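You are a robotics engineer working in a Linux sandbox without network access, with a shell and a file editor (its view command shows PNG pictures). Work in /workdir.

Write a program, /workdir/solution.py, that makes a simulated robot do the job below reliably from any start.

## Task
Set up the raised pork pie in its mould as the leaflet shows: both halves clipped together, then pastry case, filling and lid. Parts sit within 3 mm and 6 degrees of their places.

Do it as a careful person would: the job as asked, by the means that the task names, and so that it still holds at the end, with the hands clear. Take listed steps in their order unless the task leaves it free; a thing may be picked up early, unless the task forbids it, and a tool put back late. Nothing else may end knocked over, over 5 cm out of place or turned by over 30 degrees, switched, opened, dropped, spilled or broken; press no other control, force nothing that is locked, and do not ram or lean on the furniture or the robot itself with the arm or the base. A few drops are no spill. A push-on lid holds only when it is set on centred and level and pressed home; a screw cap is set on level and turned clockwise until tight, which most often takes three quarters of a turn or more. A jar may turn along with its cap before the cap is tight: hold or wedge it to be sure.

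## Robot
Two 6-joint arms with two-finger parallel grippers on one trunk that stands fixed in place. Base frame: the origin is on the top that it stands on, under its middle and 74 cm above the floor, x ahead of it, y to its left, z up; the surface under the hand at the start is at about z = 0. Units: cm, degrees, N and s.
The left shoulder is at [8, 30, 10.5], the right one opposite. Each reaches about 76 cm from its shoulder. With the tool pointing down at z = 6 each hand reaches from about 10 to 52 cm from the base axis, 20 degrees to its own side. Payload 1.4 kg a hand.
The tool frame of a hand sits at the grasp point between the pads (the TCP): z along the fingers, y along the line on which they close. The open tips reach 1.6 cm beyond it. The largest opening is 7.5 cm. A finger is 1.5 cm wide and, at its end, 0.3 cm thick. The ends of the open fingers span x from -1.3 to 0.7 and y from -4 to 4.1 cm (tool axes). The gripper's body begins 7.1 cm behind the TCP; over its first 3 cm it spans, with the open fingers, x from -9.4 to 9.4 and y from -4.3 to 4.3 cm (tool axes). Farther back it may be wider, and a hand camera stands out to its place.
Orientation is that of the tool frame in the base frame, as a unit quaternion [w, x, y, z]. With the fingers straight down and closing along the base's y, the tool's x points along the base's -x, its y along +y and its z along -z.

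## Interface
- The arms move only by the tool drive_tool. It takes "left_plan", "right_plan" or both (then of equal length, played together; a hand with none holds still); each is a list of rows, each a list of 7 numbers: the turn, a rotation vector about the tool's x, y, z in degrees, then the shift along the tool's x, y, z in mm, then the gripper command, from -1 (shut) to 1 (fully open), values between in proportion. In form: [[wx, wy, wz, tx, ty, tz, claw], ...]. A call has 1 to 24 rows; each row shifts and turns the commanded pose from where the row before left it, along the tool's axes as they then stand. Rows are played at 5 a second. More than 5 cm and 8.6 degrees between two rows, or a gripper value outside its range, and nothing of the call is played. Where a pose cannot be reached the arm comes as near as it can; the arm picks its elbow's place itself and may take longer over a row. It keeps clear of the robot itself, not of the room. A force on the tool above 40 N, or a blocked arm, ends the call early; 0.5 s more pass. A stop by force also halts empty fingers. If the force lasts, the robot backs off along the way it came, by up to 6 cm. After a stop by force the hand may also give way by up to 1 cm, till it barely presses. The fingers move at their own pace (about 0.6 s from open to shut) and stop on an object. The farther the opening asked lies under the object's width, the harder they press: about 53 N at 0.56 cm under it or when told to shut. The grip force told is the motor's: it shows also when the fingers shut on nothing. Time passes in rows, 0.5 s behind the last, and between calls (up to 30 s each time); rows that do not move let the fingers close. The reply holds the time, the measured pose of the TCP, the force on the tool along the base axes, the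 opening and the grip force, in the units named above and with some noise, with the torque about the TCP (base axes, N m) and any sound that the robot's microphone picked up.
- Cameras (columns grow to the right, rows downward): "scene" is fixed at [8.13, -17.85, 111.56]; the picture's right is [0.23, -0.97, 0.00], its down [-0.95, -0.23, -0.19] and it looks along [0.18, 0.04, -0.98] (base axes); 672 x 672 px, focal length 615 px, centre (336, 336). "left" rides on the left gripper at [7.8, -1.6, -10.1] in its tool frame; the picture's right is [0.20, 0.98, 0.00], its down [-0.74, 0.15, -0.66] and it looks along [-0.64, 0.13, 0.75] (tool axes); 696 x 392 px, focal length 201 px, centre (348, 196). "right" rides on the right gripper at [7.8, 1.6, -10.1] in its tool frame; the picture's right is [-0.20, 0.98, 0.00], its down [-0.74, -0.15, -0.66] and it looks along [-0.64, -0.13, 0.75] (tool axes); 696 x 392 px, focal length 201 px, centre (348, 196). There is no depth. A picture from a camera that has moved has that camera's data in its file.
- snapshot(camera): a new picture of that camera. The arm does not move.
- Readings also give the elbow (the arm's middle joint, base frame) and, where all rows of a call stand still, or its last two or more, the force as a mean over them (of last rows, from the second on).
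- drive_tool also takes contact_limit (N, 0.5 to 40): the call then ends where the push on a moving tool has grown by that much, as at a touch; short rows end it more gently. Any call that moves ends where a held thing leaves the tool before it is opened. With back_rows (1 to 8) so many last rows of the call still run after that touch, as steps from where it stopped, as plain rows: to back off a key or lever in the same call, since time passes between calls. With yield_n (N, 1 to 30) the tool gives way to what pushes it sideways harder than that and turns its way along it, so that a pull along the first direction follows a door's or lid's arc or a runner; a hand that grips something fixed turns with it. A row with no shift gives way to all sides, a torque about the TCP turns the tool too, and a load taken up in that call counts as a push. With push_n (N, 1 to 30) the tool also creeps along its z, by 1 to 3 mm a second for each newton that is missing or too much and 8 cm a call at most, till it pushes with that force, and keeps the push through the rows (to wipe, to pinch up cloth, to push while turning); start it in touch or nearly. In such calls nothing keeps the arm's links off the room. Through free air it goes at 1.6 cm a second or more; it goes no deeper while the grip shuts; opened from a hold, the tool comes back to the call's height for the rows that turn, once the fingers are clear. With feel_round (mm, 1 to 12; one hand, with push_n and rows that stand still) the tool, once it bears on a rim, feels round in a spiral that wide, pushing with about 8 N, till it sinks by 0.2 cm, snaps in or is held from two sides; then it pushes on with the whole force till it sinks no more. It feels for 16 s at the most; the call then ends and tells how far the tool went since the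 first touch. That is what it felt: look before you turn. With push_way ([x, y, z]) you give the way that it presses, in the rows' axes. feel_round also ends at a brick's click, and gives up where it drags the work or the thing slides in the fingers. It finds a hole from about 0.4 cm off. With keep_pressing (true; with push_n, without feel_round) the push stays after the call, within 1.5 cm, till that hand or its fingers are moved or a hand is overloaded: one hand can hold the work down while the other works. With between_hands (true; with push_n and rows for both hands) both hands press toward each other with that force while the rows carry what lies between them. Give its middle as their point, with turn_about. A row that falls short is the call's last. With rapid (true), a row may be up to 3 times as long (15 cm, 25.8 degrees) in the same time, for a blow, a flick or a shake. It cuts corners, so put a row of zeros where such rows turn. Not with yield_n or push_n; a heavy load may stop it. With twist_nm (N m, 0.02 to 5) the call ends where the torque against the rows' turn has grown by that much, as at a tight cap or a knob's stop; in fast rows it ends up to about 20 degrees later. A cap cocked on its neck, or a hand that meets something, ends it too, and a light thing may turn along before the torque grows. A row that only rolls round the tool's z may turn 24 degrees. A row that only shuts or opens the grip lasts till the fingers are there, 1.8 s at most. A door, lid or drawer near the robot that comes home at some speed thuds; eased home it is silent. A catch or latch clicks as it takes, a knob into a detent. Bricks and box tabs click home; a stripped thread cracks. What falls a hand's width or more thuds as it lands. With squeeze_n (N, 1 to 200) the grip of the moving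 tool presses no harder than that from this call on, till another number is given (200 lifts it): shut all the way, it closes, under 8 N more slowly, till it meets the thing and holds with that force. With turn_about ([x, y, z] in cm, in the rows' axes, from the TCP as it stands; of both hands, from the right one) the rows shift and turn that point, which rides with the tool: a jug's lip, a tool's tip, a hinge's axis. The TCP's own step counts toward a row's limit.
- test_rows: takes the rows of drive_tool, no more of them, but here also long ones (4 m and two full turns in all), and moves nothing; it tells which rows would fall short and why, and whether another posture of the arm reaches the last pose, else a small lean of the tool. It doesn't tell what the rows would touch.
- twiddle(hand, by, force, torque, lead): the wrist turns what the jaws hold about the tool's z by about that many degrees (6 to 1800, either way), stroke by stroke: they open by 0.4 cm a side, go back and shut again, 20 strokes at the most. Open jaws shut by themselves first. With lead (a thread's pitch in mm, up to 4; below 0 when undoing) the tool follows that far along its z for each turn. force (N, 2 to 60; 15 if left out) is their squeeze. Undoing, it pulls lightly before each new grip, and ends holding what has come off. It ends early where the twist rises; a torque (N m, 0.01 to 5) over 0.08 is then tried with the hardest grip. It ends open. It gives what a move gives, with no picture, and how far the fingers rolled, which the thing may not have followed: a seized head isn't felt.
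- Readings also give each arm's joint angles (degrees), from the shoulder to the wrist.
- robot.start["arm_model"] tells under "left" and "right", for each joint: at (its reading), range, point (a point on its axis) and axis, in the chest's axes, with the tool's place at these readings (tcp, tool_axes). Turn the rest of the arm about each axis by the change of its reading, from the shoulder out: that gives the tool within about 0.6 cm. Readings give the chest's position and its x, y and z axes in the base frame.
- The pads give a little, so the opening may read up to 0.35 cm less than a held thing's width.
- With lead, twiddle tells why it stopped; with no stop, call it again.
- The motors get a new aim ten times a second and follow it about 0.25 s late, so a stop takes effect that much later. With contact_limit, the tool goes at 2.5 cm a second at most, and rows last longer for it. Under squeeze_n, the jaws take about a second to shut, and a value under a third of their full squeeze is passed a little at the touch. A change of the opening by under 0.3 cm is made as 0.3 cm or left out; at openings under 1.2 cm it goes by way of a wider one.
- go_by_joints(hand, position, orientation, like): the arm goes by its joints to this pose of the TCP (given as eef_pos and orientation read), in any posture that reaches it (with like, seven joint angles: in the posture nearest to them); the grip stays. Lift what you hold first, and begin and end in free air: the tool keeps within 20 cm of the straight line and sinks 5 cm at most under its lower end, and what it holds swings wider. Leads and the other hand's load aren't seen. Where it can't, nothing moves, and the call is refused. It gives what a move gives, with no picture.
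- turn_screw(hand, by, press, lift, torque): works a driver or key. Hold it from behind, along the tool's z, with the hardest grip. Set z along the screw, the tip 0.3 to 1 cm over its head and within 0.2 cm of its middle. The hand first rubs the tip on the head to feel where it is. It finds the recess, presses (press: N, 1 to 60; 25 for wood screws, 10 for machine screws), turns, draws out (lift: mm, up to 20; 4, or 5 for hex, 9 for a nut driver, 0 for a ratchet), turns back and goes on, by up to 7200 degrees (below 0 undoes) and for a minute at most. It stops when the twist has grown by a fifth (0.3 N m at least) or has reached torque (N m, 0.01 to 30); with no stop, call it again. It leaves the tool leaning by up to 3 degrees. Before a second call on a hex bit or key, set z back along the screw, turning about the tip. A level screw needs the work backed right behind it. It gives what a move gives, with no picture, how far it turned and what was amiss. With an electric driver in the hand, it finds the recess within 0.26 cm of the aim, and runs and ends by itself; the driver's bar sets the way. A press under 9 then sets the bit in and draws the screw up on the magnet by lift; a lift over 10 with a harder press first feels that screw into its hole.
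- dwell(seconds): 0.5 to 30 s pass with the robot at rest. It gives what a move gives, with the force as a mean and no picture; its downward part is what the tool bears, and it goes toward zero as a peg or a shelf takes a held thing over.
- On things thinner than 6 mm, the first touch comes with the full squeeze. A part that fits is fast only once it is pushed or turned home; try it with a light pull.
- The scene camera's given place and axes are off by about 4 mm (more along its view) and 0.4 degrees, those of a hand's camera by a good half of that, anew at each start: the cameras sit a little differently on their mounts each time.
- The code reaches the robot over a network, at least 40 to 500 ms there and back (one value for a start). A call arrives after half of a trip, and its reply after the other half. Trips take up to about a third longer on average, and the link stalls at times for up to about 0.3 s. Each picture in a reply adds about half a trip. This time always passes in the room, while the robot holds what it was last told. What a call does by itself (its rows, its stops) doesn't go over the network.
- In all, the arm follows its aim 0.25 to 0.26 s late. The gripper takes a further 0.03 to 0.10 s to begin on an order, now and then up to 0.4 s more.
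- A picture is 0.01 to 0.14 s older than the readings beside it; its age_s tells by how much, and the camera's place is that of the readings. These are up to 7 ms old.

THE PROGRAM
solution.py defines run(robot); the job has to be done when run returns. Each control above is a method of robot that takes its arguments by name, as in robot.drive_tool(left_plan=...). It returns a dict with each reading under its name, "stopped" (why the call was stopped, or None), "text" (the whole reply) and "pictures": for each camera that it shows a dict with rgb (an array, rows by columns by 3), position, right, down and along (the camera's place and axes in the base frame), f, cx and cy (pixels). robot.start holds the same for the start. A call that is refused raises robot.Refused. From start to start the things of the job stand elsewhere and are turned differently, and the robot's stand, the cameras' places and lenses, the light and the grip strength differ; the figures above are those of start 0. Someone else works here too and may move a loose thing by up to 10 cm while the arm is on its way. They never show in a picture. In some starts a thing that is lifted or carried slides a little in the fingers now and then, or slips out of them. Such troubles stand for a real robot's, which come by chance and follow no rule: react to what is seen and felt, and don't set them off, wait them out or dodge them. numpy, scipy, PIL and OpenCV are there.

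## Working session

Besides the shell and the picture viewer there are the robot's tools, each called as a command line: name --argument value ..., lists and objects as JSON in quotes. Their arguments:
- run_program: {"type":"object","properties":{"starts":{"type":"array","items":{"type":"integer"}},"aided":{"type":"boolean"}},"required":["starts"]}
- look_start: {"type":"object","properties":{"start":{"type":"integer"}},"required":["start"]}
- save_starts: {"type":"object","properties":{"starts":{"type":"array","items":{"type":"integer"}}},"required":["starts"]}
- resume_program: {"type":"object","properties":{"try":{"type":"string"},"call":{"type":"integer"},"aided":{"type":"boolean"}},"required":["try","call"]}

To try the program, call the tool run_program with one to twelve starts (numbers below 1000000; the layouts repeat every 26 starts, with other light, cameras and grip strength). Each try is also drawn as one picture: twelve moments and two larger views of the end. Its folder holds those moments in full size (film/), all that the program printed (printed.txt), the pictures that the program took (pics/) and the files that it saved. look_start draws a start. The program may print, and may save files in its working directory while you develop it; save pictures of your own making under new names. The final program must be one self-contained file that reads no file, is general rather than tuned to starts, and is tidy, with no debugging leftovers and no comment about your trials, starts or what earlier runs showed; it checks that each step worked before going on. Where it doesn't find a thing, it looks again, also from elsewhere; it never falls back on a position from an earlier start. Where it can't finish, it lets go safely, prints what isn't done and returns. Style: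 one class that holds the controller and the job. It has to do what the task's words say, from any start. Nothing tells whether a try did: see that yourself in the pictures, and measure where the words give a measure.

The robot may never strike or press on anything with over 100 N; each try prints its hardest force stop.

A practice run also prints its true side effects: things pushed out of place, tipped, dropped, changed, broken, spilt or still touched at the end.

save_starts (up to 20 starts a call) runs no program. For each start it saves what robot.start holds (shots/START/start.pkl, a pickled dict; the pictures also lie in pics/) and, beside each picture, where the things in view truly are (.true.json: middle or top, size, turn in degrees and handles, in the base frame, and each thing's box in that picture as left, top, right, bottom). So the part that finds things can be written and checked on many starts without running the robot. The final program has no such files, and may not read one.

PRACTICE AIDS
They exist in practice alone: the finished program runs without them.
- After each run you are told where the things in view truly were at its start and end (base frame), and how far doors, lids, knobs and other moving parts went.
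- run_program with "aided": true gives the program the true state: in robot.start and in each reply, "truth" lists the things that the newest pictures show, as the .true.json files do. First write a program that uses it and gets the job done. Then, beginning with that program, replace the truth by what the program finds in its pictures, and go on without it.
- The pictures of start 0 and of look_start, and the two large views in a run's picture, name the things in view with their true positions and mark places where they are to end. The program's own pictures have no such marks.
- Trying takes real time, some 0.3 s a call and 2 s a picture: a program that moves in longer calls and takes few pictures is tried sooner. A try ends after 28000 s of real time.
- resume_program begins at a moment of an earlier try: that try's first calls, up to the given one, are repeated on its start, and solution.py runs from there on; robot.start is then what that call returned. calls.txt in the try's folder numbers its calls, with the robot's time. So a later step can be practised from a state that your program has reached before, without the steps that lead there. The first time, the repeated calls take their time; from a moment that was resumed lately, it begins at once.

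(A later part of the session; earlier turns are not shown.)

```bash
cd /workdir && cat src/f_plan.py; cat src/a_geometry.py
```

```text
    # ------------------------------------------------------------ planning

    def placed(self, sort):
        return [part for part in self.parts if part.kind is sort and part.placed]

    def unlocked(self, *sorts):
        """The placed parts of these kinds, but for halves that are held by both clips."""
        return [part for sort in sorts for part in self.placed(sort)
                if sort is not HALF or len(self.placed(CLIP)) < 2]

    def middle_of(self, poses):
        """The mean place and heading of things that lie in line with the base, at its foot."""
        poses = [inv(self.base.pose) @ pose for pose in poses]
        turn = np.mean([(heading(pose) + 90) % 180 - 90 for pose in poses])
        return self.base.pose @ frame(np.mean(poses, axis=0)[:3, 3] * (1, 1, 0), (0, 0, turn))

    def seats(self, part):
        """The poses at which a part goes in, given how the parts before it stand."""
        sort = part.kind
        guides = self.placed(HALF) if sort in (CLIP, CASE) else [self.base] + (
            self.placed(HALF) * 2 if sort is HALF else self.placed(CASE))
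        middle = self.middle_of([guide.pose for guide in guides or [self.base]])
        seats = [middle @ spin(z=turn) @ PLACES[sort.name] for turn in (0, 180)]
        rivals = [other for other in self.standing([part])
                  if other.kind is sort and self.is_at_mould(other)]
        return [seat for seat in seats if all(apart(seat, other.pose)[1] > 90 for other in rivals)]

    def place_near(self, sort, pose):
        """The leaflet's place for a thing that is near it."""
        return min((self.base.pose @ spin(z=turn) @ PLACES[sort.name] for turn in (0, 180)),
                   key=lambda place: apart(place, pose)[1])

    def misfit(self, part):
        """How far a part's middle is from its place, and how far it is turned."""
        middle = frame(part.kind.mesh.middle)
        return apart(self.place_near(part.kind, part.pose) @ middle, part.pose @ middle)

    @staticmethod
    def strain(hand, poses, margin):
        """A cost for working near the joints' limits; infinite within the margin of one."""
        least = math.inf
        for pose in poses:
            least = min(least, slack(hand.arm, pose))
            if least < margin:
                return math.inf
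        return 25 / (least + 1)

    def seat_strain(self, hand, sort, hold, seat, margin=5):
        heights = (sort.mouth + 0.8, sort.drop)
        return self.strain(hand, (shift(z=up) @ seat @ inv(hold) for up in heights), margin)

    @staticmethod
    def way_out(tool):
        """The steepest way up along the faces of the fingers."""
        return unit(UP - tool[2, 1] * tool[:3, 1])

    def backed_off(self, tool, distance):
        return frame(distance * self.way_out(tool)) @ tool

    @staticmethod
    def drawn_back(tool):
        """A tool that lies on its side, drawn level off what it has held."""
        return frame(-4 * unit(tool[:3, 2] * (1, 1, 0))) @ tool

    def takes(self, pose, grips, margin=5, rolls=(0, -7, 7, -14, 14)):
        """The reachable ways to take hold of a part at this pose, the best first."""
        takes = []
        for hand, grip in itertools.product(self.hands, grips):
            for roll in rolls:
                on_part = grip.pose @ frame((0, 0, 1), (roll, 0, 0)) @ shift(z=-1)
                tool = pose @ on_part
                if tool[2, 2] > -0.4:
                    break
                cost = self.strain(hand, (tool, self.backed_off(tool, 2.5)), margin)
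                if cost < math.inf:
                    tries = sum(grip is one for one in self.tried_grips)
                    cost += grip.cost + (roll / 3) ** 2 + tries ** 2
                    takes.append(Record(hand=hand, grip=grip, on_part=on_part, cost=cost,
                                        seat=None, truing=False))
                    break
        return sorted(takes, key=lambda take: take.cost)

    def has_room(self, hand, tool, opening, obstacles, gap=0.3):
        return all(self.clearance(hand, self.backed_off(tool, up), opening, obstacles) > gap
                   for up in (0, 2.5)) and self.spares_itself(hand, tool, 2 * gap)

    def ways_to_seat(self, part, pose, margin=5, **choice):
        """The takes from which the part can go straight to a seat, the best first.

        The nearer seat is preferred: what is not carried across the mould cannot fall into it.
        """
        sort, seats, ways = part.kind, self.seats(part), []
        for take in self.takes(pose, sort.grips, margin, **choice):
            for seat in seats:
                cost = (take.cost + 0.5 * apart(pose, seat)[0]
                        + self.seat_strain(take.hand, sort, inv(take.grip.pose), seat, margin))
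                if cost < math.inf:
                    ways.append(Record(**{**vars(take), 'cost': cost, 'seat': seat}))
        return sorted(ways, key=lambda way: way.cost)

    def free_spots(self, part, obstacles):
        """Places on the board where the part can stand for a while, roomy and near ones first."""
        spots = apply(self.board, [(x, y, BOARD_TOP) for x in range(-24, 25, 3)
                                   for y in range(-12, 13, 3)])
        upright = obstacles[(obstacles[:, 2] > BOARD_TOP + 0.2) & (obstacles[:, 2] < 12), :2]
        room = np.array([norm(upright - spot[:2]).min() for spot in spots])
        order = np.argsort(0.15 * norm(spots - part.pose[:3, 3]) - np.minimum(room, 10))
        return [spots[i] for i in order if room[i] > part.kind.mesh.size[1] / 2 + 1.5]

    def stopovers(self, part, hand, grip, hold):
        """Poses to stand a held part at, each with the pose to let it go at."""
        sort, obstacles = part.kind, self.obstacles(hand, [part])
        upright = obstacles[obstacles[:, 2] > BOARD_TOP + 0.2]
        low, high = sort.mesh.corners.min(0, keepdims=True), sort.mesh.corners.max(0, keepdims=True)
        by_its_ends = grip.rest is None and abs(hold[1, 2]) > 0.8
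        lean = -math.copysign(sort.topple, hold[2, 1]) if by_its_ends else 0
        extra, gap = (0.7, 0.1) if by_its_ends else (2, 0.4 if grip.rest is None else 0.1)
        stance = (np.eye(4) if grip.rest is None else grip.rest) @ frame(-sort.mesh.middle)
        for spot, yaw in itertools.product(self.free_spots(part, obstacles), range(0, 360, 20)):
            rest = set_on(sort.mesh, frame(spot, (0, 0, yaw)) @ stance, spot[2])
            release = set_on(sort.mesh, rest @ spin(x=lean), spot[2] + 0.2 * by_its_ends)
            tool = release @ inv(hold)
            leaving = shift(z=2) @ (self.drawn_back(tool) if by_its_ends else tool)
            if (self.strain(hand, (tool, shift(z=2) @ tool), 7) < math.inf
                    and slack(hand.arm, leaving) > 2
                    and self.on_level_ground(sort, rest, 0.8 if sort is HALF else 1.8)
                    and box_gap(low, high, apply(inv(rest), upright)) > 1.5
                    and self.has_room(hand, tool, grip.width + extra, obstacles, gap)):
                yield rest, release

    def on_level_ground(self, sort, pose, margin):
        spokes = sort.mesh.corners - sort.mesh.middle
        points = sort.mesh.corners + margin * unit(spokes * (1, 1, 0))
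        return np.ptp(self.ground(apply(pose, points))) == 0

    def is_roomy(self, take, pose, obstacles, gap=0.3):
        return self.has_room(take.hand, pose @ take.on_part, take.grip.opening,
                             obstacles[take.hand.side], gap)

    def straight_way(self, part, pose, obstacles, **choice):
        """The best take from which a part at this pose can go straight to a seat, or None."""
        sort = part.kind
        for way in self.ways_to_seat(part, pose, **choice):
            tool = shift(z=sort.drop) @ way.seat @ way.grip.pose
            gap = self.clearance(way.hand, tool, way.grip.width + 0.8, obstacles[way.hand.side])
            if (gap > 0.05 and self.is_roomy(way, pose, obstacles)
                    and self.spares_itself(way.hand, tool, 0.5)):
                return way
        return None

    def good_stopover(self, part, hand, grip, hold):
        """A pose to let the held part go at, from which it can be taken to its seat; or None."""
        obstacles = {each.side: self.obstacles(each, [part]) for each in self.hands}
        for rest, release in self.stopovers(part, hand, grip, hold):
            if (self.straight_way(part, rest, obstacles, margin=8, rolls=(0,)) if grip.rest is None
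                    else any(self.is_roomy(take, rest, obstacles, 0.1)
                             for take in self.takes(rest, part.kind.lying_grips, 12, (0,)))):
                return release
        return None

    def tell_ends_apart(self, part):
        """Takes a lying part to have fallen away from where it stood, or else off the board."""
        centre = apply(part.pose, part.kind.centre)
        if part.fell is None and part.left_at is not None:
            part.fell = unit(centre - apply(part.left_at, part.kind.mesh.middle * (1, 1, 0)))
        elif part.fell is None:
            place = apply(inv(self.board), centre)[:2]
            axis = np.argmax(np.abs(place) - (28, 14))
            part.fell = self.board[:3, axis] * np.sign(place[axis])
        poses = [part.pose @ twin @ flip for twin in part.kind.twins for flip in part.kind.flips]
        part.pose = max(poses, key=lambda pose: pose[:3, 2] @ part.fell + 2 * pose[2, 1])
        part.fell = part.pose[:3, 2]

    def stands_plainly(self, part):
        """Whether it is sure how a part stands. The filling's outline tells little of its tilt."""
        return part.kind is not FILLING or (is_flat(part.pose)
                                            and self.on_level_ground(FILLING, part.pose, 0.8))

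    def can_be_trued(self, part):
        """Whether fingers can push a part home. A half that is perched or offset is lifted anew."""
        if not self.is_down(part):
            return False
        along, _, up = (inv(self.place_near(part.kind, part.pose)) @ part.pose)[:3, 3]
        return part.kind is not HALF or bool(self.placed(CLIP)) or (abs(along) < 0.3 and up < 0.2)

    def truing_take(self, part, obstacles):
        """The take at a part's place whose fingers best push it there as they shut; or None.

        Two halves are pinched together by their flanges, so that neither shoves the other.
        """
        paired = part.kind is HALF and all(self.is_down(half) for half in self.parts[:2])
        grips = FLANGE_GRIPS if paired else part.kind.grips
        place = self.place_near(part.kind, part.pose)
        error = apply(part.pose - place, part.kind.centre)

        def cost(take):
            askew = norm(np.cross(error, (place @ take.on_part)[:3, 1]))
            return take.cost + 30 * askew + 0.15 * apart(take.hand.pose, place)[0]

        for take in sorted(self.takes(place, grips, rolls=(0,)), key=cost):
            if self.is_roomy(take, place, obstacles, 0.1):
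                take.truing = True
                return take
        return None

    def choose_take(self, part):
        """How to take a part: for its seat if that can be, else for a stopover; or None."""
        sort = part.kind
        obstacles = {hand.side: self.obstacles(hand, [part]) for hand in self.hands}
        if self.can_be_trued(part):
            return self.truing_take(part, obstacles)
        if tilt(part.pose) > 55:
            self.tell_ends_apart(part)
            grips = sort.lying_grips + sort.turning_grips
        else:
            way = self.stands_plainly(part) and self.straight_way(part, part.pose, obstacles)
            if way:
                return way
            grips = sort.grips + sort.spare_grips
        for margin, gap in ((5, 0.2), (2, 0.05)):
            for take in self.takes(part.pose, grips, margin):
                if self.is_roomy(take, part.pose, obstacles, gap) and self.good_stopover(
                        part, take.hand, take.grip, inv(take.grip.pose)) is not None:
                    return take
        return None

    def lookout(self, part, take):
        """The hand to look at a part with, and its pose: over the take, if there is one."""
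        if take:
            hand, pose = take.hand, self.backed_off(part.pose @ take.on_part, 6)
        else:
            centre = apply(part.pose, part.kind.centre)
            hand = min(self.hands, key=lambda hand: norm(centre - hand.arm.foot))
            x, y, _ = centre - hand.arm.foot
            pose = (frame(hand.arm.foot, (0, 0, math.degrees(math.atan2(y, x))))
                    @ shift(x=np.clip(math.hypot(x, y), 20, 52), z=2) @ POINTING_DOWN)
        return hand, clear_of_itself(hand.arm, pose)

"""Sets up a raised pork pie: two mould halves, two clips, pastry case, filling and lid.

Things are found by laying the outlines of their shapes on the edges in the pictures. Each
picture from a hand also locates that hand over the red board, which corrects the arm's
readings. Lengths are in cm, angles in degrees, and a pose is a 4 x 4 matrix.
"""
import itertools
import math
from types import SimpleNamespace as Record

import cv2
import numpy as np
from scipy.spatial import ConvexHull
from scipy.spatial.transform import Rotation


# ---------------------------------------------------------------- poses

UP = np.array([0, 0, 1.0])


def rot(vector):
    return cv2.Rodrigues(np.radians(np.asarray(vector, float)))[0]


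def rotvec(pose):
    return np.degrees(Rotation.from_matrix(pose[:3, :3]).as_rotvec())


def frame(position=(0, 0, 0), turn=None):
    pose = np.eye(4)
    pose[:3, 3] = position
    if turn is not None:
        pose[:3, :3] = rot(turn)
    return pose


def spin(x=0, y=0, z=0):
    return frame(turn=(x, y, z))


def shift(x=0, y=0, z=0):
    return frame((x, y, z))


def inv(pose):
    inverse = np.eye(4)
    inverse[:3, :3] = pose[:3, :3].T
    inverse[:3, 3] = -pose[:3, :3].T @ pose[:3, 3]
    return inverse


def apply(pose, points):
    return np.asarray(points) @ pose[:3, :3].T + pose[:3, 3]


def norm(vectors):
    return np.linalg.norm(vectors, axis=-1)


def unit(vectors):
    return vectors / (norm(vectors)[..., None] + 1e-12)


def turned_about(pose, point, turn):
    """The pose turned by a rotation vector of the room about a point of the room."""
    return frame(point, turn) @ frame(-np.asarray(point)) @ pose


def swung(pose, point, start, end):
    """The pose turned about a point, so that one direction of the room goes over into another."""
    axis = np.cross(start, end)
    return turned_about(pose, point, unit(axis) * math.degrees(math.atan2(norm(axis), start @ end)))


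def apart(first, second):
    """Distance and angle between two poses."""
    step = inv(first) @ second
    return norm(step[:3, 3]), norm(rotvec(step))


def heading(pose):
    return math.degrees(math.atan2(pose[1, 0], pose[0, 0]))


def tilt(pose):
    return math.degrees(math.acos(np.clip(pose[2, 2], -1, 1)))


def levelled(pose, height):
    return frame((*pose[:2, 3], height), (0, 0, heading(pose)))


def laid_flat(pose, point):
    """The pose turned about a point till the steepest of its axes is vertical."""
    axis = np.abs(pose[2, :3]).argmax()
    return swung(pose, point, pose[:3, axis] * np.sign(pose[2, axis]), UP)


def is_flat(pose):
    return np.abs(pose[2, :3]).max() > math.cos(math.radians(1.5))


def ramp(value, low, high):
    return np.clip((value - low) / (high - low), 0, 1)


def square_grid(half, step):
    marks = np.arange(-half, half + step / 2, step)
    return np.array([(x, y, 0) for x in marks for y in marks])


def eased(length, pace, braking):
    """Shares of a way, in steps up to `pace` long that grow from a creep and shrink to one."""
    for count in itertools.count(2):
        steps = np.minimum(pace, 0.25 * np.minimum(1.7 ** np.arange(count),
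                                                   braking ** np.arange(count)[::-1]))
        if steps.sum() >= length:
            return np.cumsum(steps) / steps.sum()


# ---------------------------------------------------------------- arms

# Joints: turret, shoulder, elbow, wrist pitch, wrist side, wrist roll.
JOINT_LOW = np.array([-140, -80, 28, -88, -88, -118.0])
JOINT_HIGH = np.array([140, 110, 170, 88, 88, 118.0])
FRICTION = np.array([0.27, 0.5, 0.55, 0.35, 0.3, 0.4])  # how far a joint trails its aim
RUN_UP = 0.6  # a joint that sticks makes no turn shorter than this
SHOULDER, WRIST = [1], [3, 4, 5]
POINTING_DOWN = np.diag([-1.0, 1, -1, 1])


def arm_geometry(start, side):
    model = start['arm_model'][side]
    points = np.array(model['point']) + start['chest position']
    tool = frame(np.array(model['tcp']) + start['chest position'])
    tool[:3, :3] = np.array(model['tool_axes']).T
    roll_axis = np.array(model['axis'][6])
    wrist = points[6] + roll_axis * ((points[5] - points[6]) @ roll_axis)
    upper, fore = points[3] - points[1], points[4] - points[3]
    return Record(foot=np.r_[points[0, :2], points[1, 2]], out=norm((points[1] - points[0])[:2]),
                  upper=norm(upper), fore=norm(fore), link=norm(wrist - points[4]),
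                  bend=math.degrees(math.acos(unit(upper) @ unit(fore))) - model['at'][3],
                  wrist=apply(inv(tool), wrist), stretch=0.0, bias=np.zeros(6))


def joints_for(arm, pose, stretch=0.0):
    """Joint angles for a pose of the tool, with an arm that spans `stretch` more than its model.

    Out of reach, the elbow comes out past its limit.
    """
    x, y, z = (pose[:3, :3] @ arm.wrist + pose[:3, 3] - arm.foot).tolist()
    turret = math.atan2(y, x)
    c, s = math.cos(turret), math.sin(turret)
    radial, sideways, up = (np.array([[c, s, 0], [-s, c, 0], [0, 0, 1]]) @ pose[:3, :3]).tolist()
    pitch = (math.atan2(radial[2], up[2]) + 0.5) % math.tau - 0.5
    c, s = math.cos(pitch), math.sin(pitch)
    side = -math.asin(max(-1, min(1, sideways[2])))
    roll = math.atan2(s * up[1] - c * radial[1], c * radial[0] - s * up[0])
    reach, rise = math.hypot(x, y) - arm.out - arm.link * s, z - arm.link * c
    span = math.hypot(reach, rise) - stretch
    fold = (span ** 2 - arm.upper ** 2 - arm.fore ** 2) / (2 * arm.upper * arm.fore)
    fold = math.acos(max(-1, min(1, fold)))
    shoulder = math.atan2(reach, rise) - math.atan2(
        arm.fore * math.sin(fold), arm.upper + arm.fore * math.cos(fold))
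    elbow = fold - math.radians(arm.bend)
    return np.degrees([turret, shoulder, elbow, pitch - shoulder - elbow, side, roll])


def links_at(arm, joints):
    """Frames of the upper arm, forearm, wrist link and tool."""
    upper = frame(arm.foot, (0, 0, joints[0])) @ frame((arm.out, 0, 0), (0, joints[1], 0))
    fore = upper @ frame((0, 0, arm.upper), (0, joints[2] + arm.bend, 0))
    link = fore @ frame((0, 0, arm.fore), (0, joints[3] - arm.bend, 0))
    wrist = link @ frame((0, 0, arm.link), (joints[4], 0, 0)) @ spin(z=joints[5])
    return upper, fore, link, wrist @ frame(-arm.wrist)


def tool_at(arm, joints):
    return links_at(arm, joints)[-1]


def span_at(arm, joints):
    upper, _, link, _ = links_at(arm, joints)
    return norm((link - upper)[:3, 3])


def slack(arm, pose):
    """How far the joint nearest to a limit is from it at this pose, truly or as it will read."""
    joints = np.array([joints_for(arm, pose), joints_for(arm, pose, arm.stretch) - arm.bias])
    return min((joints - JOINT_LOW).min(), (JOINT_HIGH - joints).min())


def within_reach(arm, pose, margin=3):
    """The pose, leaning away from the arm's foot as far as it takes to reach it."""
    turret = math.radians(joints_for(arm, pose)[0])
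    axis = np.array([math.sin(turret), -math.cos(turret), 0])
    best, most = pose, -math.inf
    for lean in range(0, 46, 3):
        leaning = turned_about(pose, pose[:3, 3], lean * axis)
        spare = slack(arm, leaning)
        if spare > most + 0.5 or spare >= margin:
            best, most = leaning, spare
        if spare >= margin:
            break
    return best


def poses_between(arm, start, end, shares):
    """Poses on the way: the tool swings round the arm's foot and turns as the joints do."""
    ends = []
    for pose in (start, end):
        x, y, z = pose[:3, 3] - arm.foot
        ends.append(np.r_[math.atan2(y, x), math.hypot(x, y), z, joints_for(arm, pose)])
    poses = []
    for share in shares:
        bearing, radius, height, *joints = ends[0] + share * (ends[1] - ends[0])
        pose = tool_at(arm, joints)
        pose[:3, 3] = arm.foot + (radius * math.cos(bearing), radius * math.sin(bearing), height)
        poses.append(within_reach(arm, pose, margin=0))
    return poses
```

```bash
cd /workdir && cat src/b_shapes.py
```

```text
# ---------------------------------------------------------------- shapes

def oval(a, b, z, corners=32):
    angles = np.arange(corners) * math.tau / corners
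    return np.c_[a * np.cos(angles), b * np.sin(angles), np.full(corners, z)]


def ovals(*sizes):
    return [oval(*size) for size in sizes]


def rounded(a, b, z, radius):
    angles = np.radians(np.concatenate([90 * k + np.linspace(0, 90, 5) for k in range(4)]))
    signs = np.repeat([(1, 1), (-1, 1), (-1, -1), (1, -1)], 5, axis=0)
    points = signs * (a - radius, b - radius) + radius * np.c_[np.cos(angles), np.sin(angles)]
    return np.c_[points, np.full(20, z)]


def oblong(x0, x1, y0, y1, z):
    return np.array([(x0, y0, z), (x1, y0, z), (x1, y1, z), (x0, y1, z)], float)


def block(x0, x1, y0, y1, z0, z1):
    return [oblong(x0, x1, y0, y1, z0), oblong(x0, x1, y0, y1, z1)]


def solid(*lofts, crease=35, cue=None, rim_only=False):
    """A mesh of closed pieces, each skinned over a list of rings.

    The cue rates the colours on both sides of an edge in a picture as this thing's border.
    """
    corners, faces = np.zeros((0, 3)), np.zeros((0, 3), int)
    for rings in lofts:
        n, points = len(rings[0]), np.vstack(rings)
        last = len(points) - n
        skin = [(0, i + 1, i) for i in range(1, n - 1)]
        skin += [(last, last + i, last + i + 1) for i in range(1, n - 1)]
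        for a in range(last):
            b = a - a % n + (a + 1) % n
            skin += [(a, b, b + n), (a, b + n, a + n)]
        skin = np.array(skin)
        if np.linalg.det(points[skin]).sum() < 0:
            skin = skin[:, ::-1]
        corners, faces = np.vstack([corners, points]), np.vstack([faces, skin + len(corners)])
    a, b, c = corners[faces].transpose(1, 0, 2)
    normals = unit(np.cross(b - a, c - a))
    neighbours = {}
    for index, face in enumerate(faces.tolist()):
        for i in range(3):
            neighbours.setdefault(tuple(sorted((face[i], face[i - 1]))), []).append(index)
    edges, sides = np.array(list(neighbours)), np.array(list(neighbours.values()))
    flatness = (normals[sides[:, 0]] * normals[sides[:, 1]]).sum(1)
    bent = flatness < 0.99999
    middle = (corners.min(0) + corners.max(0)) / 2
    return Record(corners=corners, faces=faces, normals=normals, levels=(normals * a).sum(1),
                  edges=edges[bent], sides=sides[bent], cue=cue, rim_only=rim_only,
                  sharp=flatness[bent] < math.cos(math.radians(crease)),
                  middle=middle, size=np.ptp(corners, axis=0), radius=norm(corners - middle).max())


def squashed(mesh, axis, ratio):
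    stretch = np.eye(3) + (ratio - 1) * np.outer(axis, axis)
    corners = mesh.middle + (mesh.corners - mesh.middle) @ stretch
    normals = unit(mesh.normals @ np.linalg.inv(stretch))
    levels = (normals * corners[mesh.faces[:, 0]]).sum(1)
    return Record(**{**vars(mesh), 'corners': corners, 'normals': normals, 'levels': levels})


def surface_points(mesh, spacing=0.4):
    points = []
    for a, b, c in mesh.corners[mesh.faces]:
        steps = np.linspace(0, 1, int(max(norm(b - a), norm(c - a)) / spacing * 1.5) + 2)
        u, v = (grid.ravel()[:, None] for grid in np.meshgrid(steps, steps))
        points.append(a + u * (b - a) + u * v * (c - b))
    points = np.vstack(points)
    return points[np.unique(np.round(points / spacing), axis=0, return_index=True)[1]]


def lowest(mesh, pose):
    return apply(pose, mesh.corners)[:, 2].min()


def set_on(mesh, pose, height):
    """The pose, raised or lowered till the lowest corner is at this height."""
    return shift(z=height - lowest(mesh, pose)) @ pose


def redness(colour):
    return (colour[..., 0] - np.maximum(colour[..., 1], colour[..., 2])) / (colour[..., 0] + 12)


def yellowness(colour):
    return (np.minimum(colour[..., 0], colour[..., 1]) - colour[..., 2]) / (colour[..., 0] + 12)


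def is_red(colour):
    return ramp(redness(colour), 0.24, 0.36)


def is_pastry(colour):
    return ramp(yellowness(colour), 0.07, 0.12) * ramp(redness(colour), 0.28, 0.18)


def is_meat(colour):
    red = redness(colour)
    return ramp(red, 0.08, 0.14) * ramp(red, 0.41, 0.33) * ramp(yellowness(colour), 0.12, 0.07)


def is_brass(colour):
    return ramp(yellowness(colour), 0.1, 0.2)


def is_steel(colour):
    return 1 - is_pastry(colour)


def board_border(inside, outside):
    darker = ramp(outside[..., 0] / (inside[..., 0] + 1), 0.85, 0.72)
    return is_red(inside) * np.maximum(1 - is_red(outside), darker)


def plate_border(inside, outside):
    return (1 - is_red(inside)) * (0.3 + 0.7 * is_red(outside))


def meat_border(inside, outside):
    paler = ramp((inside[..., 1] + 8) / (outside[..., 1] + 8), 1.08, 1.3)
    return np.maximum(is_meat(inside) * (1 - 0.7 * is_meat(outside)), paler * is_red(outside))


def finger_border(inside, outside):
    return ramp(inside.max(-1), 110, 80) * ramp(outside.max(-1) - inside.max(-1), 10, 30)


def half_mesh():
    angles = np.linspace(0, math.pi, 21)[1:-1]
    inner = [(6.6, 0), (4.5, 0), *zip(4.5 * np.cos(angles), 3.1 * np.sin(angles))]
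    outer = [(6.6, 0.2), (4.7, 0.2), *zip(4.7 * np.cos(angles), 3.3 * np.sin(angles))]
    inner += [(-4.5, 0), (-6.6, 0)]
    outer += [(-4.7, 0.2), (-6.6, 0.2)]
    return solid([np.array([(*i, 0), (*o, 0), (*o, 5.2), (*i, 5.2)]) for i, o in zip(inner, outer)])


def clip_mesh():
    """A capped channel, open toward -x, whose jaws taper at the foot."""
    outer = [(-0.8, 0.6), (0.8, 0.6), (0.8, -0.6), (-0.8, -0.6)]
    inner = [(-0.8, 0.3, 0.5), (0.5, 0.3, 0.2), (0.5, -0.3, 0.2), (-0.8, -0.3, 0.5)]
    return solid([np.array([i, (*o, 0), (*o, 5.3), (*i[:2], 5.3)]) for i, o in zip(inner, outer)],
                 block(-0.8, 0.8, -0.6, 0.6, 5.3, 5.6))


def lid_mesh():
    """A plug under a fluted disc with a six-sided chimney."""
    def flutes(z):
        dented = np.arange(48)[:, None] % 2
        return np.where(dented, oval(4.32, 2.92, z, 48), oval(4.59, 3.19, z, 48))

    disc = [oval(3.8, 2.4, 0, 48), oval(3.8, 2.4, 0.7, 48), flutes(0.7), flutes(1.3),
            oval(0.5, 0.5, 1.3, 48)]
    chimney = [oval(r, r, z, 6) for r, z in [(0.97, 1.3), (0.97, 2.8), (0.64, 2.8), (0.64, 1.31)]]
    return solid(disc, chimney, crease=80)


def finger_mesh(side, margin=0.0):
    sections = [(1.59 + margin, -0.48, 0.33, 0.31), (1.44, -0.77, 0.57, 0.24),
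                (-0.4, -2.24, 0.55, 0.57), (-2, -3.27, 0.67, 0.91), (-4, -4.73, 0.64, 1.82)]
    if margin:
        sections.append((-7, -9, 1.1, 2))
    return solid([oblong(back - margin, front + margin, 0, side * (thick + margin), z)
                  for z, back, front, thick in sections], cue=finger_border, rim_only=True)


FINGERTIPS = np.array([(-0.6, 0, 1.6), (0.45, 0, 1.6)])
WIDEST = 7.5  # opening of the fingers


def hand_boxes(opening):
    """Low and high corners of boxes that enclose the fingers, body, camera and wrist."""
    boxes = [(-9.9, 1.4, -4.4, 4.4, -12, -6.5), (1.4, 10.2, -4, 4, -13, -7),
             (-9, 0, -4.5, 4.5, -22, -12)]
    for back, thick, z0, z1 in [(-1.1, 0.33, 1, 1.6), (-1.7, 0.45, 0.3, 1), (-2.2, 0.6, -0.4, 0.3),
                                (-3.3, 0.9, -2, -0.4), (-4.8, 1.8, -4, -2), (-7, 2, -5.5, -4),
                                (-9.6, 2, -8, -5.5)]:
        near, far = opening / 2, opening / 2 + thick
        boxes += [(back, 0.65, near, far, z0, z1), (back, 0.65, -far, -near, z0, z1)]
    boxes = np.array(boxes)
    return boxes[:, 0::2], boxes[:, 1::2]


def box_gap(low, high, points):
    """Distance from the nearest point to the nearest box, counted up to 3 cm."""
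    points = points[((points > low.min(0) - 3) & (points < high.max(0) + 3)).all(1)][:, None]
    return norm(np.maximum(0, np.maximum(low - points, points - high))).min(initial=3)


def self_gap(arm, tool):
    """How much nearer the gripper and its camera may come to the arm's upper link or foot."""
    upper = links_at(arm, joints_for(arm, tool))[0]
    low, high = hand_boxes(0)
    spares = []
    for link, length, margins in ((upper, 21, (4.9, 2.2)), (frame(arm.foot), -10.5, (8.2, 3.7))):
        axis = apply(inv(tool) @ link, np.linspace((0, 0, 0), length * UP, 12))
        gaps = norm(np.maximum(0, np.maximum(low[:2] - axis[:, None], axis[:, None] - high[:2])))
        spares.append((gaps - margins).min())
    return min(spares)


def clear_of_itself(arm, pose):
    """The pose, moved out from the arm's foot till the hand is clear of the arm, and in reach."""
    away = frame(unit((pose[:3, 3] - arm.foot) * (1, 1, 0)))
    for _ in range(8):
        if self_gap(arm, pose) < 1:
            pose = away @ pose
    return within_reach(arm, pose)


ON_ITS_SIDE, ON_ITS_BACK = spin(x=90), spin(x=-90)
LEANS = (-10, 0, -20, 10, -30, -45, 20, 32)


def pinches(point, across, depth, width, opening, cost=0, leans=LEANS):
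    """Ways to close the fingers along the heading `across`, `depth` deep below a top point."""
    side_view = np.array([(back + share * (0.57 - back), 0, z) for share in (0, 1)
                          for z in np.arange(1.5, -2, -0.05) for back in [0.8 * z - 1.92]])
    grips = []
    for lean, turn in itertools.product(leans, (-90, 90)):
        tool = POINTING_DOWN @ spin(y=lean)
        x, _, z = apply(tool, side_view).T
        touching = x[z < z.min() + depth]
        tool[:3, 3] = -(touching.min() + touching.max()) / 2, 0, -z.min() - depth
        grips.append(Record(pose=frame(point, (0, 0, across + turn)) @ tool, width=width,
                            opening=opening, cost=cost + ((lean + 8) / 15) ** 2, rest=None))
    return grips


def end_pinches(mesh, depth, x=0.0, rest=ON_ITS_SIDE, stays_lying=False):
    """Ways to take a thing that has fallen over by its top and its foot."""
    length, top = mesh.size[2], apply(rest, mesh.corners)[:, 2].max()
    grips = pinches((x, apply(rest, mesh.middle)[1], top), 90, depth, length,
                    min(length + 2, WIDEST), 20 * stays_lying, LEANS + (40,) * stays_lying)
    for grip in grips:
        grip.pose, grip.rest = inv(rest) @ grip.pose, rest if stays_lying else None
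    return grips


def clip_sides(along, leans, stays_lying):
    """Ways to take a clip, so far along from its foot, as it lies on one of its long faces."""
    grips = []
    for roll, width, height in [(0, 1.2, 1.6), (90, 1.6, 1.2), (180, 1.2, 1.6), (270, 1.6, 1.2)]:
        rest = spin(y=90) @ spin(z=roll)
        for grip in pinches((along, 0, height / 2), 90, height - 0.4, width, width + 1.6,
                            20 * stays_lying, leans):
            grip.pose, grip.rest = inv(rest) @ grip.pose, rest if stays_lying else None
            grips.append(grip)
    return grips


def clip_ends():
    """Ways to take a lying clip that has no room at its sides."""
    grips = [grip for roll, height in zip(range(0, 360, 90), (1.2, 1.6) * 2)
             for grip in end_pinches(CLIP_MESH, height - 0.4, 0, ON_ITS_SIDE @ spin(z=roll), True)]
    for grip in grips:
        grip.cost += 8
    return grips


def half_grips():
    grips = []
    for angle, cost in [(90, 0), (70, 2), (110, 2), (50, 6), (130, 6)]:
        c, s = math.cos(math.radians(angle)), math.sin(math.radians(angle))
        across = math.degrees(math.atan2(s / 3.2, c / 4.6))
        grips += pinches((4.6 * c, 3.2 * s, 5.2), across, 2.2, 0.2, 2.6, cost)
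    return grips


def kind(name, mesh, tint, reversible=False, **traits):
    """What all things of one sort share.

    twins, flips: turns that leave it looking the same; rests: its turns standing and fallen over;
    grips, spare_grips: poses of the tool on it; lying_grips: those to stand it up with;
    turning_grips: those to lay it down elsewhere with; squeeze: their force in N;
    topple: a tilt from which it falls onto its foot;
    mouth, drop: its heights over its place where it enters and where it is let go;
    leeway: how well it has to be lined up; play: the spread of its pose in the fingers;
    tolerance: the misfit in cm and degrees from which it is corrected;
    allowance: what is added to its rating in its place, for edges that are faint there.
    """
    defaults = dict(twins=[np.eye(4), spin(z=180)], tinted=0.8, rests=[np.eye(4)], grips=[],
                    lying_grips=[], spare_grips=[], turning_grips=[], tolerance=(0.25, 4.5),
                    allowance=0.1)
    points = surface_points(mesh)
    return Record(name=name, mesh=mesh, tint=tint, points=points, centre=points.mean(0),
                  flips=[np.eye(4)] + reversible * [shift(z=mesh.size[2]) @ spin(y=180)],
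                  **{**defaults, **traits})


BOARD_TOP = 1.5
BOARD = solid(block(-27.88, 27.88, -13.88, 13.88, 1.49, BOARD_TOP), cue=board_border, rim_only=True)
BOARD_ROUGH = solid(block(-28, 28, -14, 14, 0, BOARD_TOP), rim_only=True,
                    cue=lambda inside, outside: is_red(inside) * (1 - is_red(outside)))
FINGERS = {side: finger_mesh(side) for side in (1, -1)}
FINGER_COVERS = {side: finger_mesh(side, margin=0.15) for side in (1, -1)}
HAND_COVER = solid(block(-9.6, 1.2, -5.6, 5.6, -21, -5.6))
UPPER_ARM = solid(block(-3.3, 3.3, -3.3, 3.3, -3.5, 29))
FOREARM = solid([oblong(x - half, x + half, -wide, wide, z) for x, half, wide, z in [
    (0, 1.2, 4, -3), (-1.6, 4.6, 4.6, 1), (-3.5, 5, 4.8, 5), (-4.5, 3.5, 4, 9), (0, 4, 4.2, 29)]])
FOOT = solid([oval(4.7, 4.7, z, 8) for z in (-10.5, 0)])
FOOT_PLATE = solid(block(-4, 4, -10.4, 10.4, -10.5, -9.5))
POLE = solid([oval(r, r, z, 12) + (x, 0, 0) for x, z, r in [
    (0, 0, 5.5), (0, 6, 5.5), (0, 6.1, 3), (0, 12, 3), (-16.5, 55.5, 3), (-12, 70, 5)]])

PLATE_MESH = solid([rounded(8, 4.5, z, 2) for z in (0.29, 0.3)], cue=plate_border, rim_only=True)
BOSS_MESH = solid(ovals((4.4, 3, 0.3), (4.4, 3, 0.7)), rim_only=True)
HALF_MESH, CLIP_MESH = half_mesh(), clip_mesh()
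CASE_MESH = solid(ovals((4.18, 2.78, 0), (4.38, 2.98, 0.2), (4.38, 2.98, 5.6), (4, 2.6, 5.6),
                        (4, 2.6, 0.6)), crease=50)
FILLING_MESH = solid(ovals((3.09, 1.72, 0), (3.64, 2.27, 0.5), (3.64, 2.27, 3.55),
                           (3.14, 1.77, 4.1)), cue=meat_border, rim_only=True)

BASE = kind('mould base', PLATE_MESH, lambda colour: 1 - is_red(colour))
HALF = kind('mould half', HALF_MESH, is_steel, reversible=True, twins=[np.eye(4)],
            rests=[np.eye(4), ON_ITS_SIDE, ON_ITS_BACK], grips=half_grips(),
            lying_grips=end_pinches(HALF_MESH, 0.9) + [
                grip for x in (-5.3, 5.3) for grip in end_pinches(HALF_MESH, 0.9, x, ON_ITS_BACK)],
            turning_grips=end_pinches(HALF_MESH, 0.9, stays_lying=True),
            squeeze=200, topple=21, mouth=0.5, drop=0.1, play=(0.03, 0.03, 0.04, 2.5, 2, 1))
FLANGE_GRIPS = [grip for x in (-6.1, 6.1) for grip in pinches((x, 0, 5.2), 90, 1.5, 0.4, 2.6)]
CLIP = kind('mould clip', CLIP_MESH, is_brass, twins=[np.eye(4)], tinted=0.3,
            rests=[np.eye(4), ON_ITS_SIDE, spin(y=90)], grips=pinches((0, 0, 5.6), 90, 1.8, 1.2, 3),
            spare_grips=pinches((0, 0, 5.6), 0, 1.8, 1.6, 3, cost=8),
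            lying_grips=[grip for grip in clip_sides(4.5, (-37, -32), False)
                         if grip.pose[2, 2] < 0],
            turning_grips=(clip_sides(2.8, (-10, 5, -25), True) + clip_sides(1.1, (-37, -10), True)
                           + clip_sides(4.5, (-10,), True) + clip_ends()),
            squeeze=200, mouth=5.2, drop=0.25, leeway=0.14, play=(0.03, 0.03, 0.06, 1, 1, 1),
            tolerance=(0.21, 4.5))
CASE = kind('pastry case', CASE_MESH, is_pastry, rests=[np.eye(4), ON_ITS_SIDE],
            grips=pinches((0, 0, 5.6), 90, 1.4, 6, WIDEST), lying_grips=end_pinches(CASE_MESH, 1.6),
            turning_grips=end_pinches(CASE_MESH, 1.6, stays_lying=True),
            squeeze=5, topple=20, mouth=4.9, drop=1.1, leeway=0.1,
            play=(0.3, 0.05, 0.3, 1.5, 2, 3), tolerance=(0.5, 10), allowance=-0.1)
FILLING = kind('pork filling', FILLING_MESH, is_meat, reversible=True,
               rests=[np.eye(4), ON_ITS_SIDE], grips=pinches((0, 0, 4.1), 90, 1.5, 4.54, 6.6),
               spare_grips=pinches((0, 0, 4.1), 0, 1.9, 7.28, WIDEST, cost=8),
               lying_grips=end_pinches(FILLING_MESH, 1.6),
               turning_grips=end_pinches(FILLING_MESH, 1.6, stays_lying=True),
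               squeeze=5, topple=28, mouth=5.0, drop=2.6, leeway=0.15,
               play=(0.3, 0.05, 0.3, 1.5, 0.5, 2), tolerance=(0.9, 20), allowance=0.3)
LID = kind('pastry lid', lid_mesh(), is_pastry,
           grips=[grip for across in (90, 30, 150)
                  for grip in pinches((0, 0, 2.8), across, 1.2, 1.9, 4)],
           squeeze=3, mouth=0.7, drop=0.2, leeway=0.1, play=(0.03, 0.03, 0.06, 1.5, 1.5, 2),
           tolerance=(0.19, 4.5))
```

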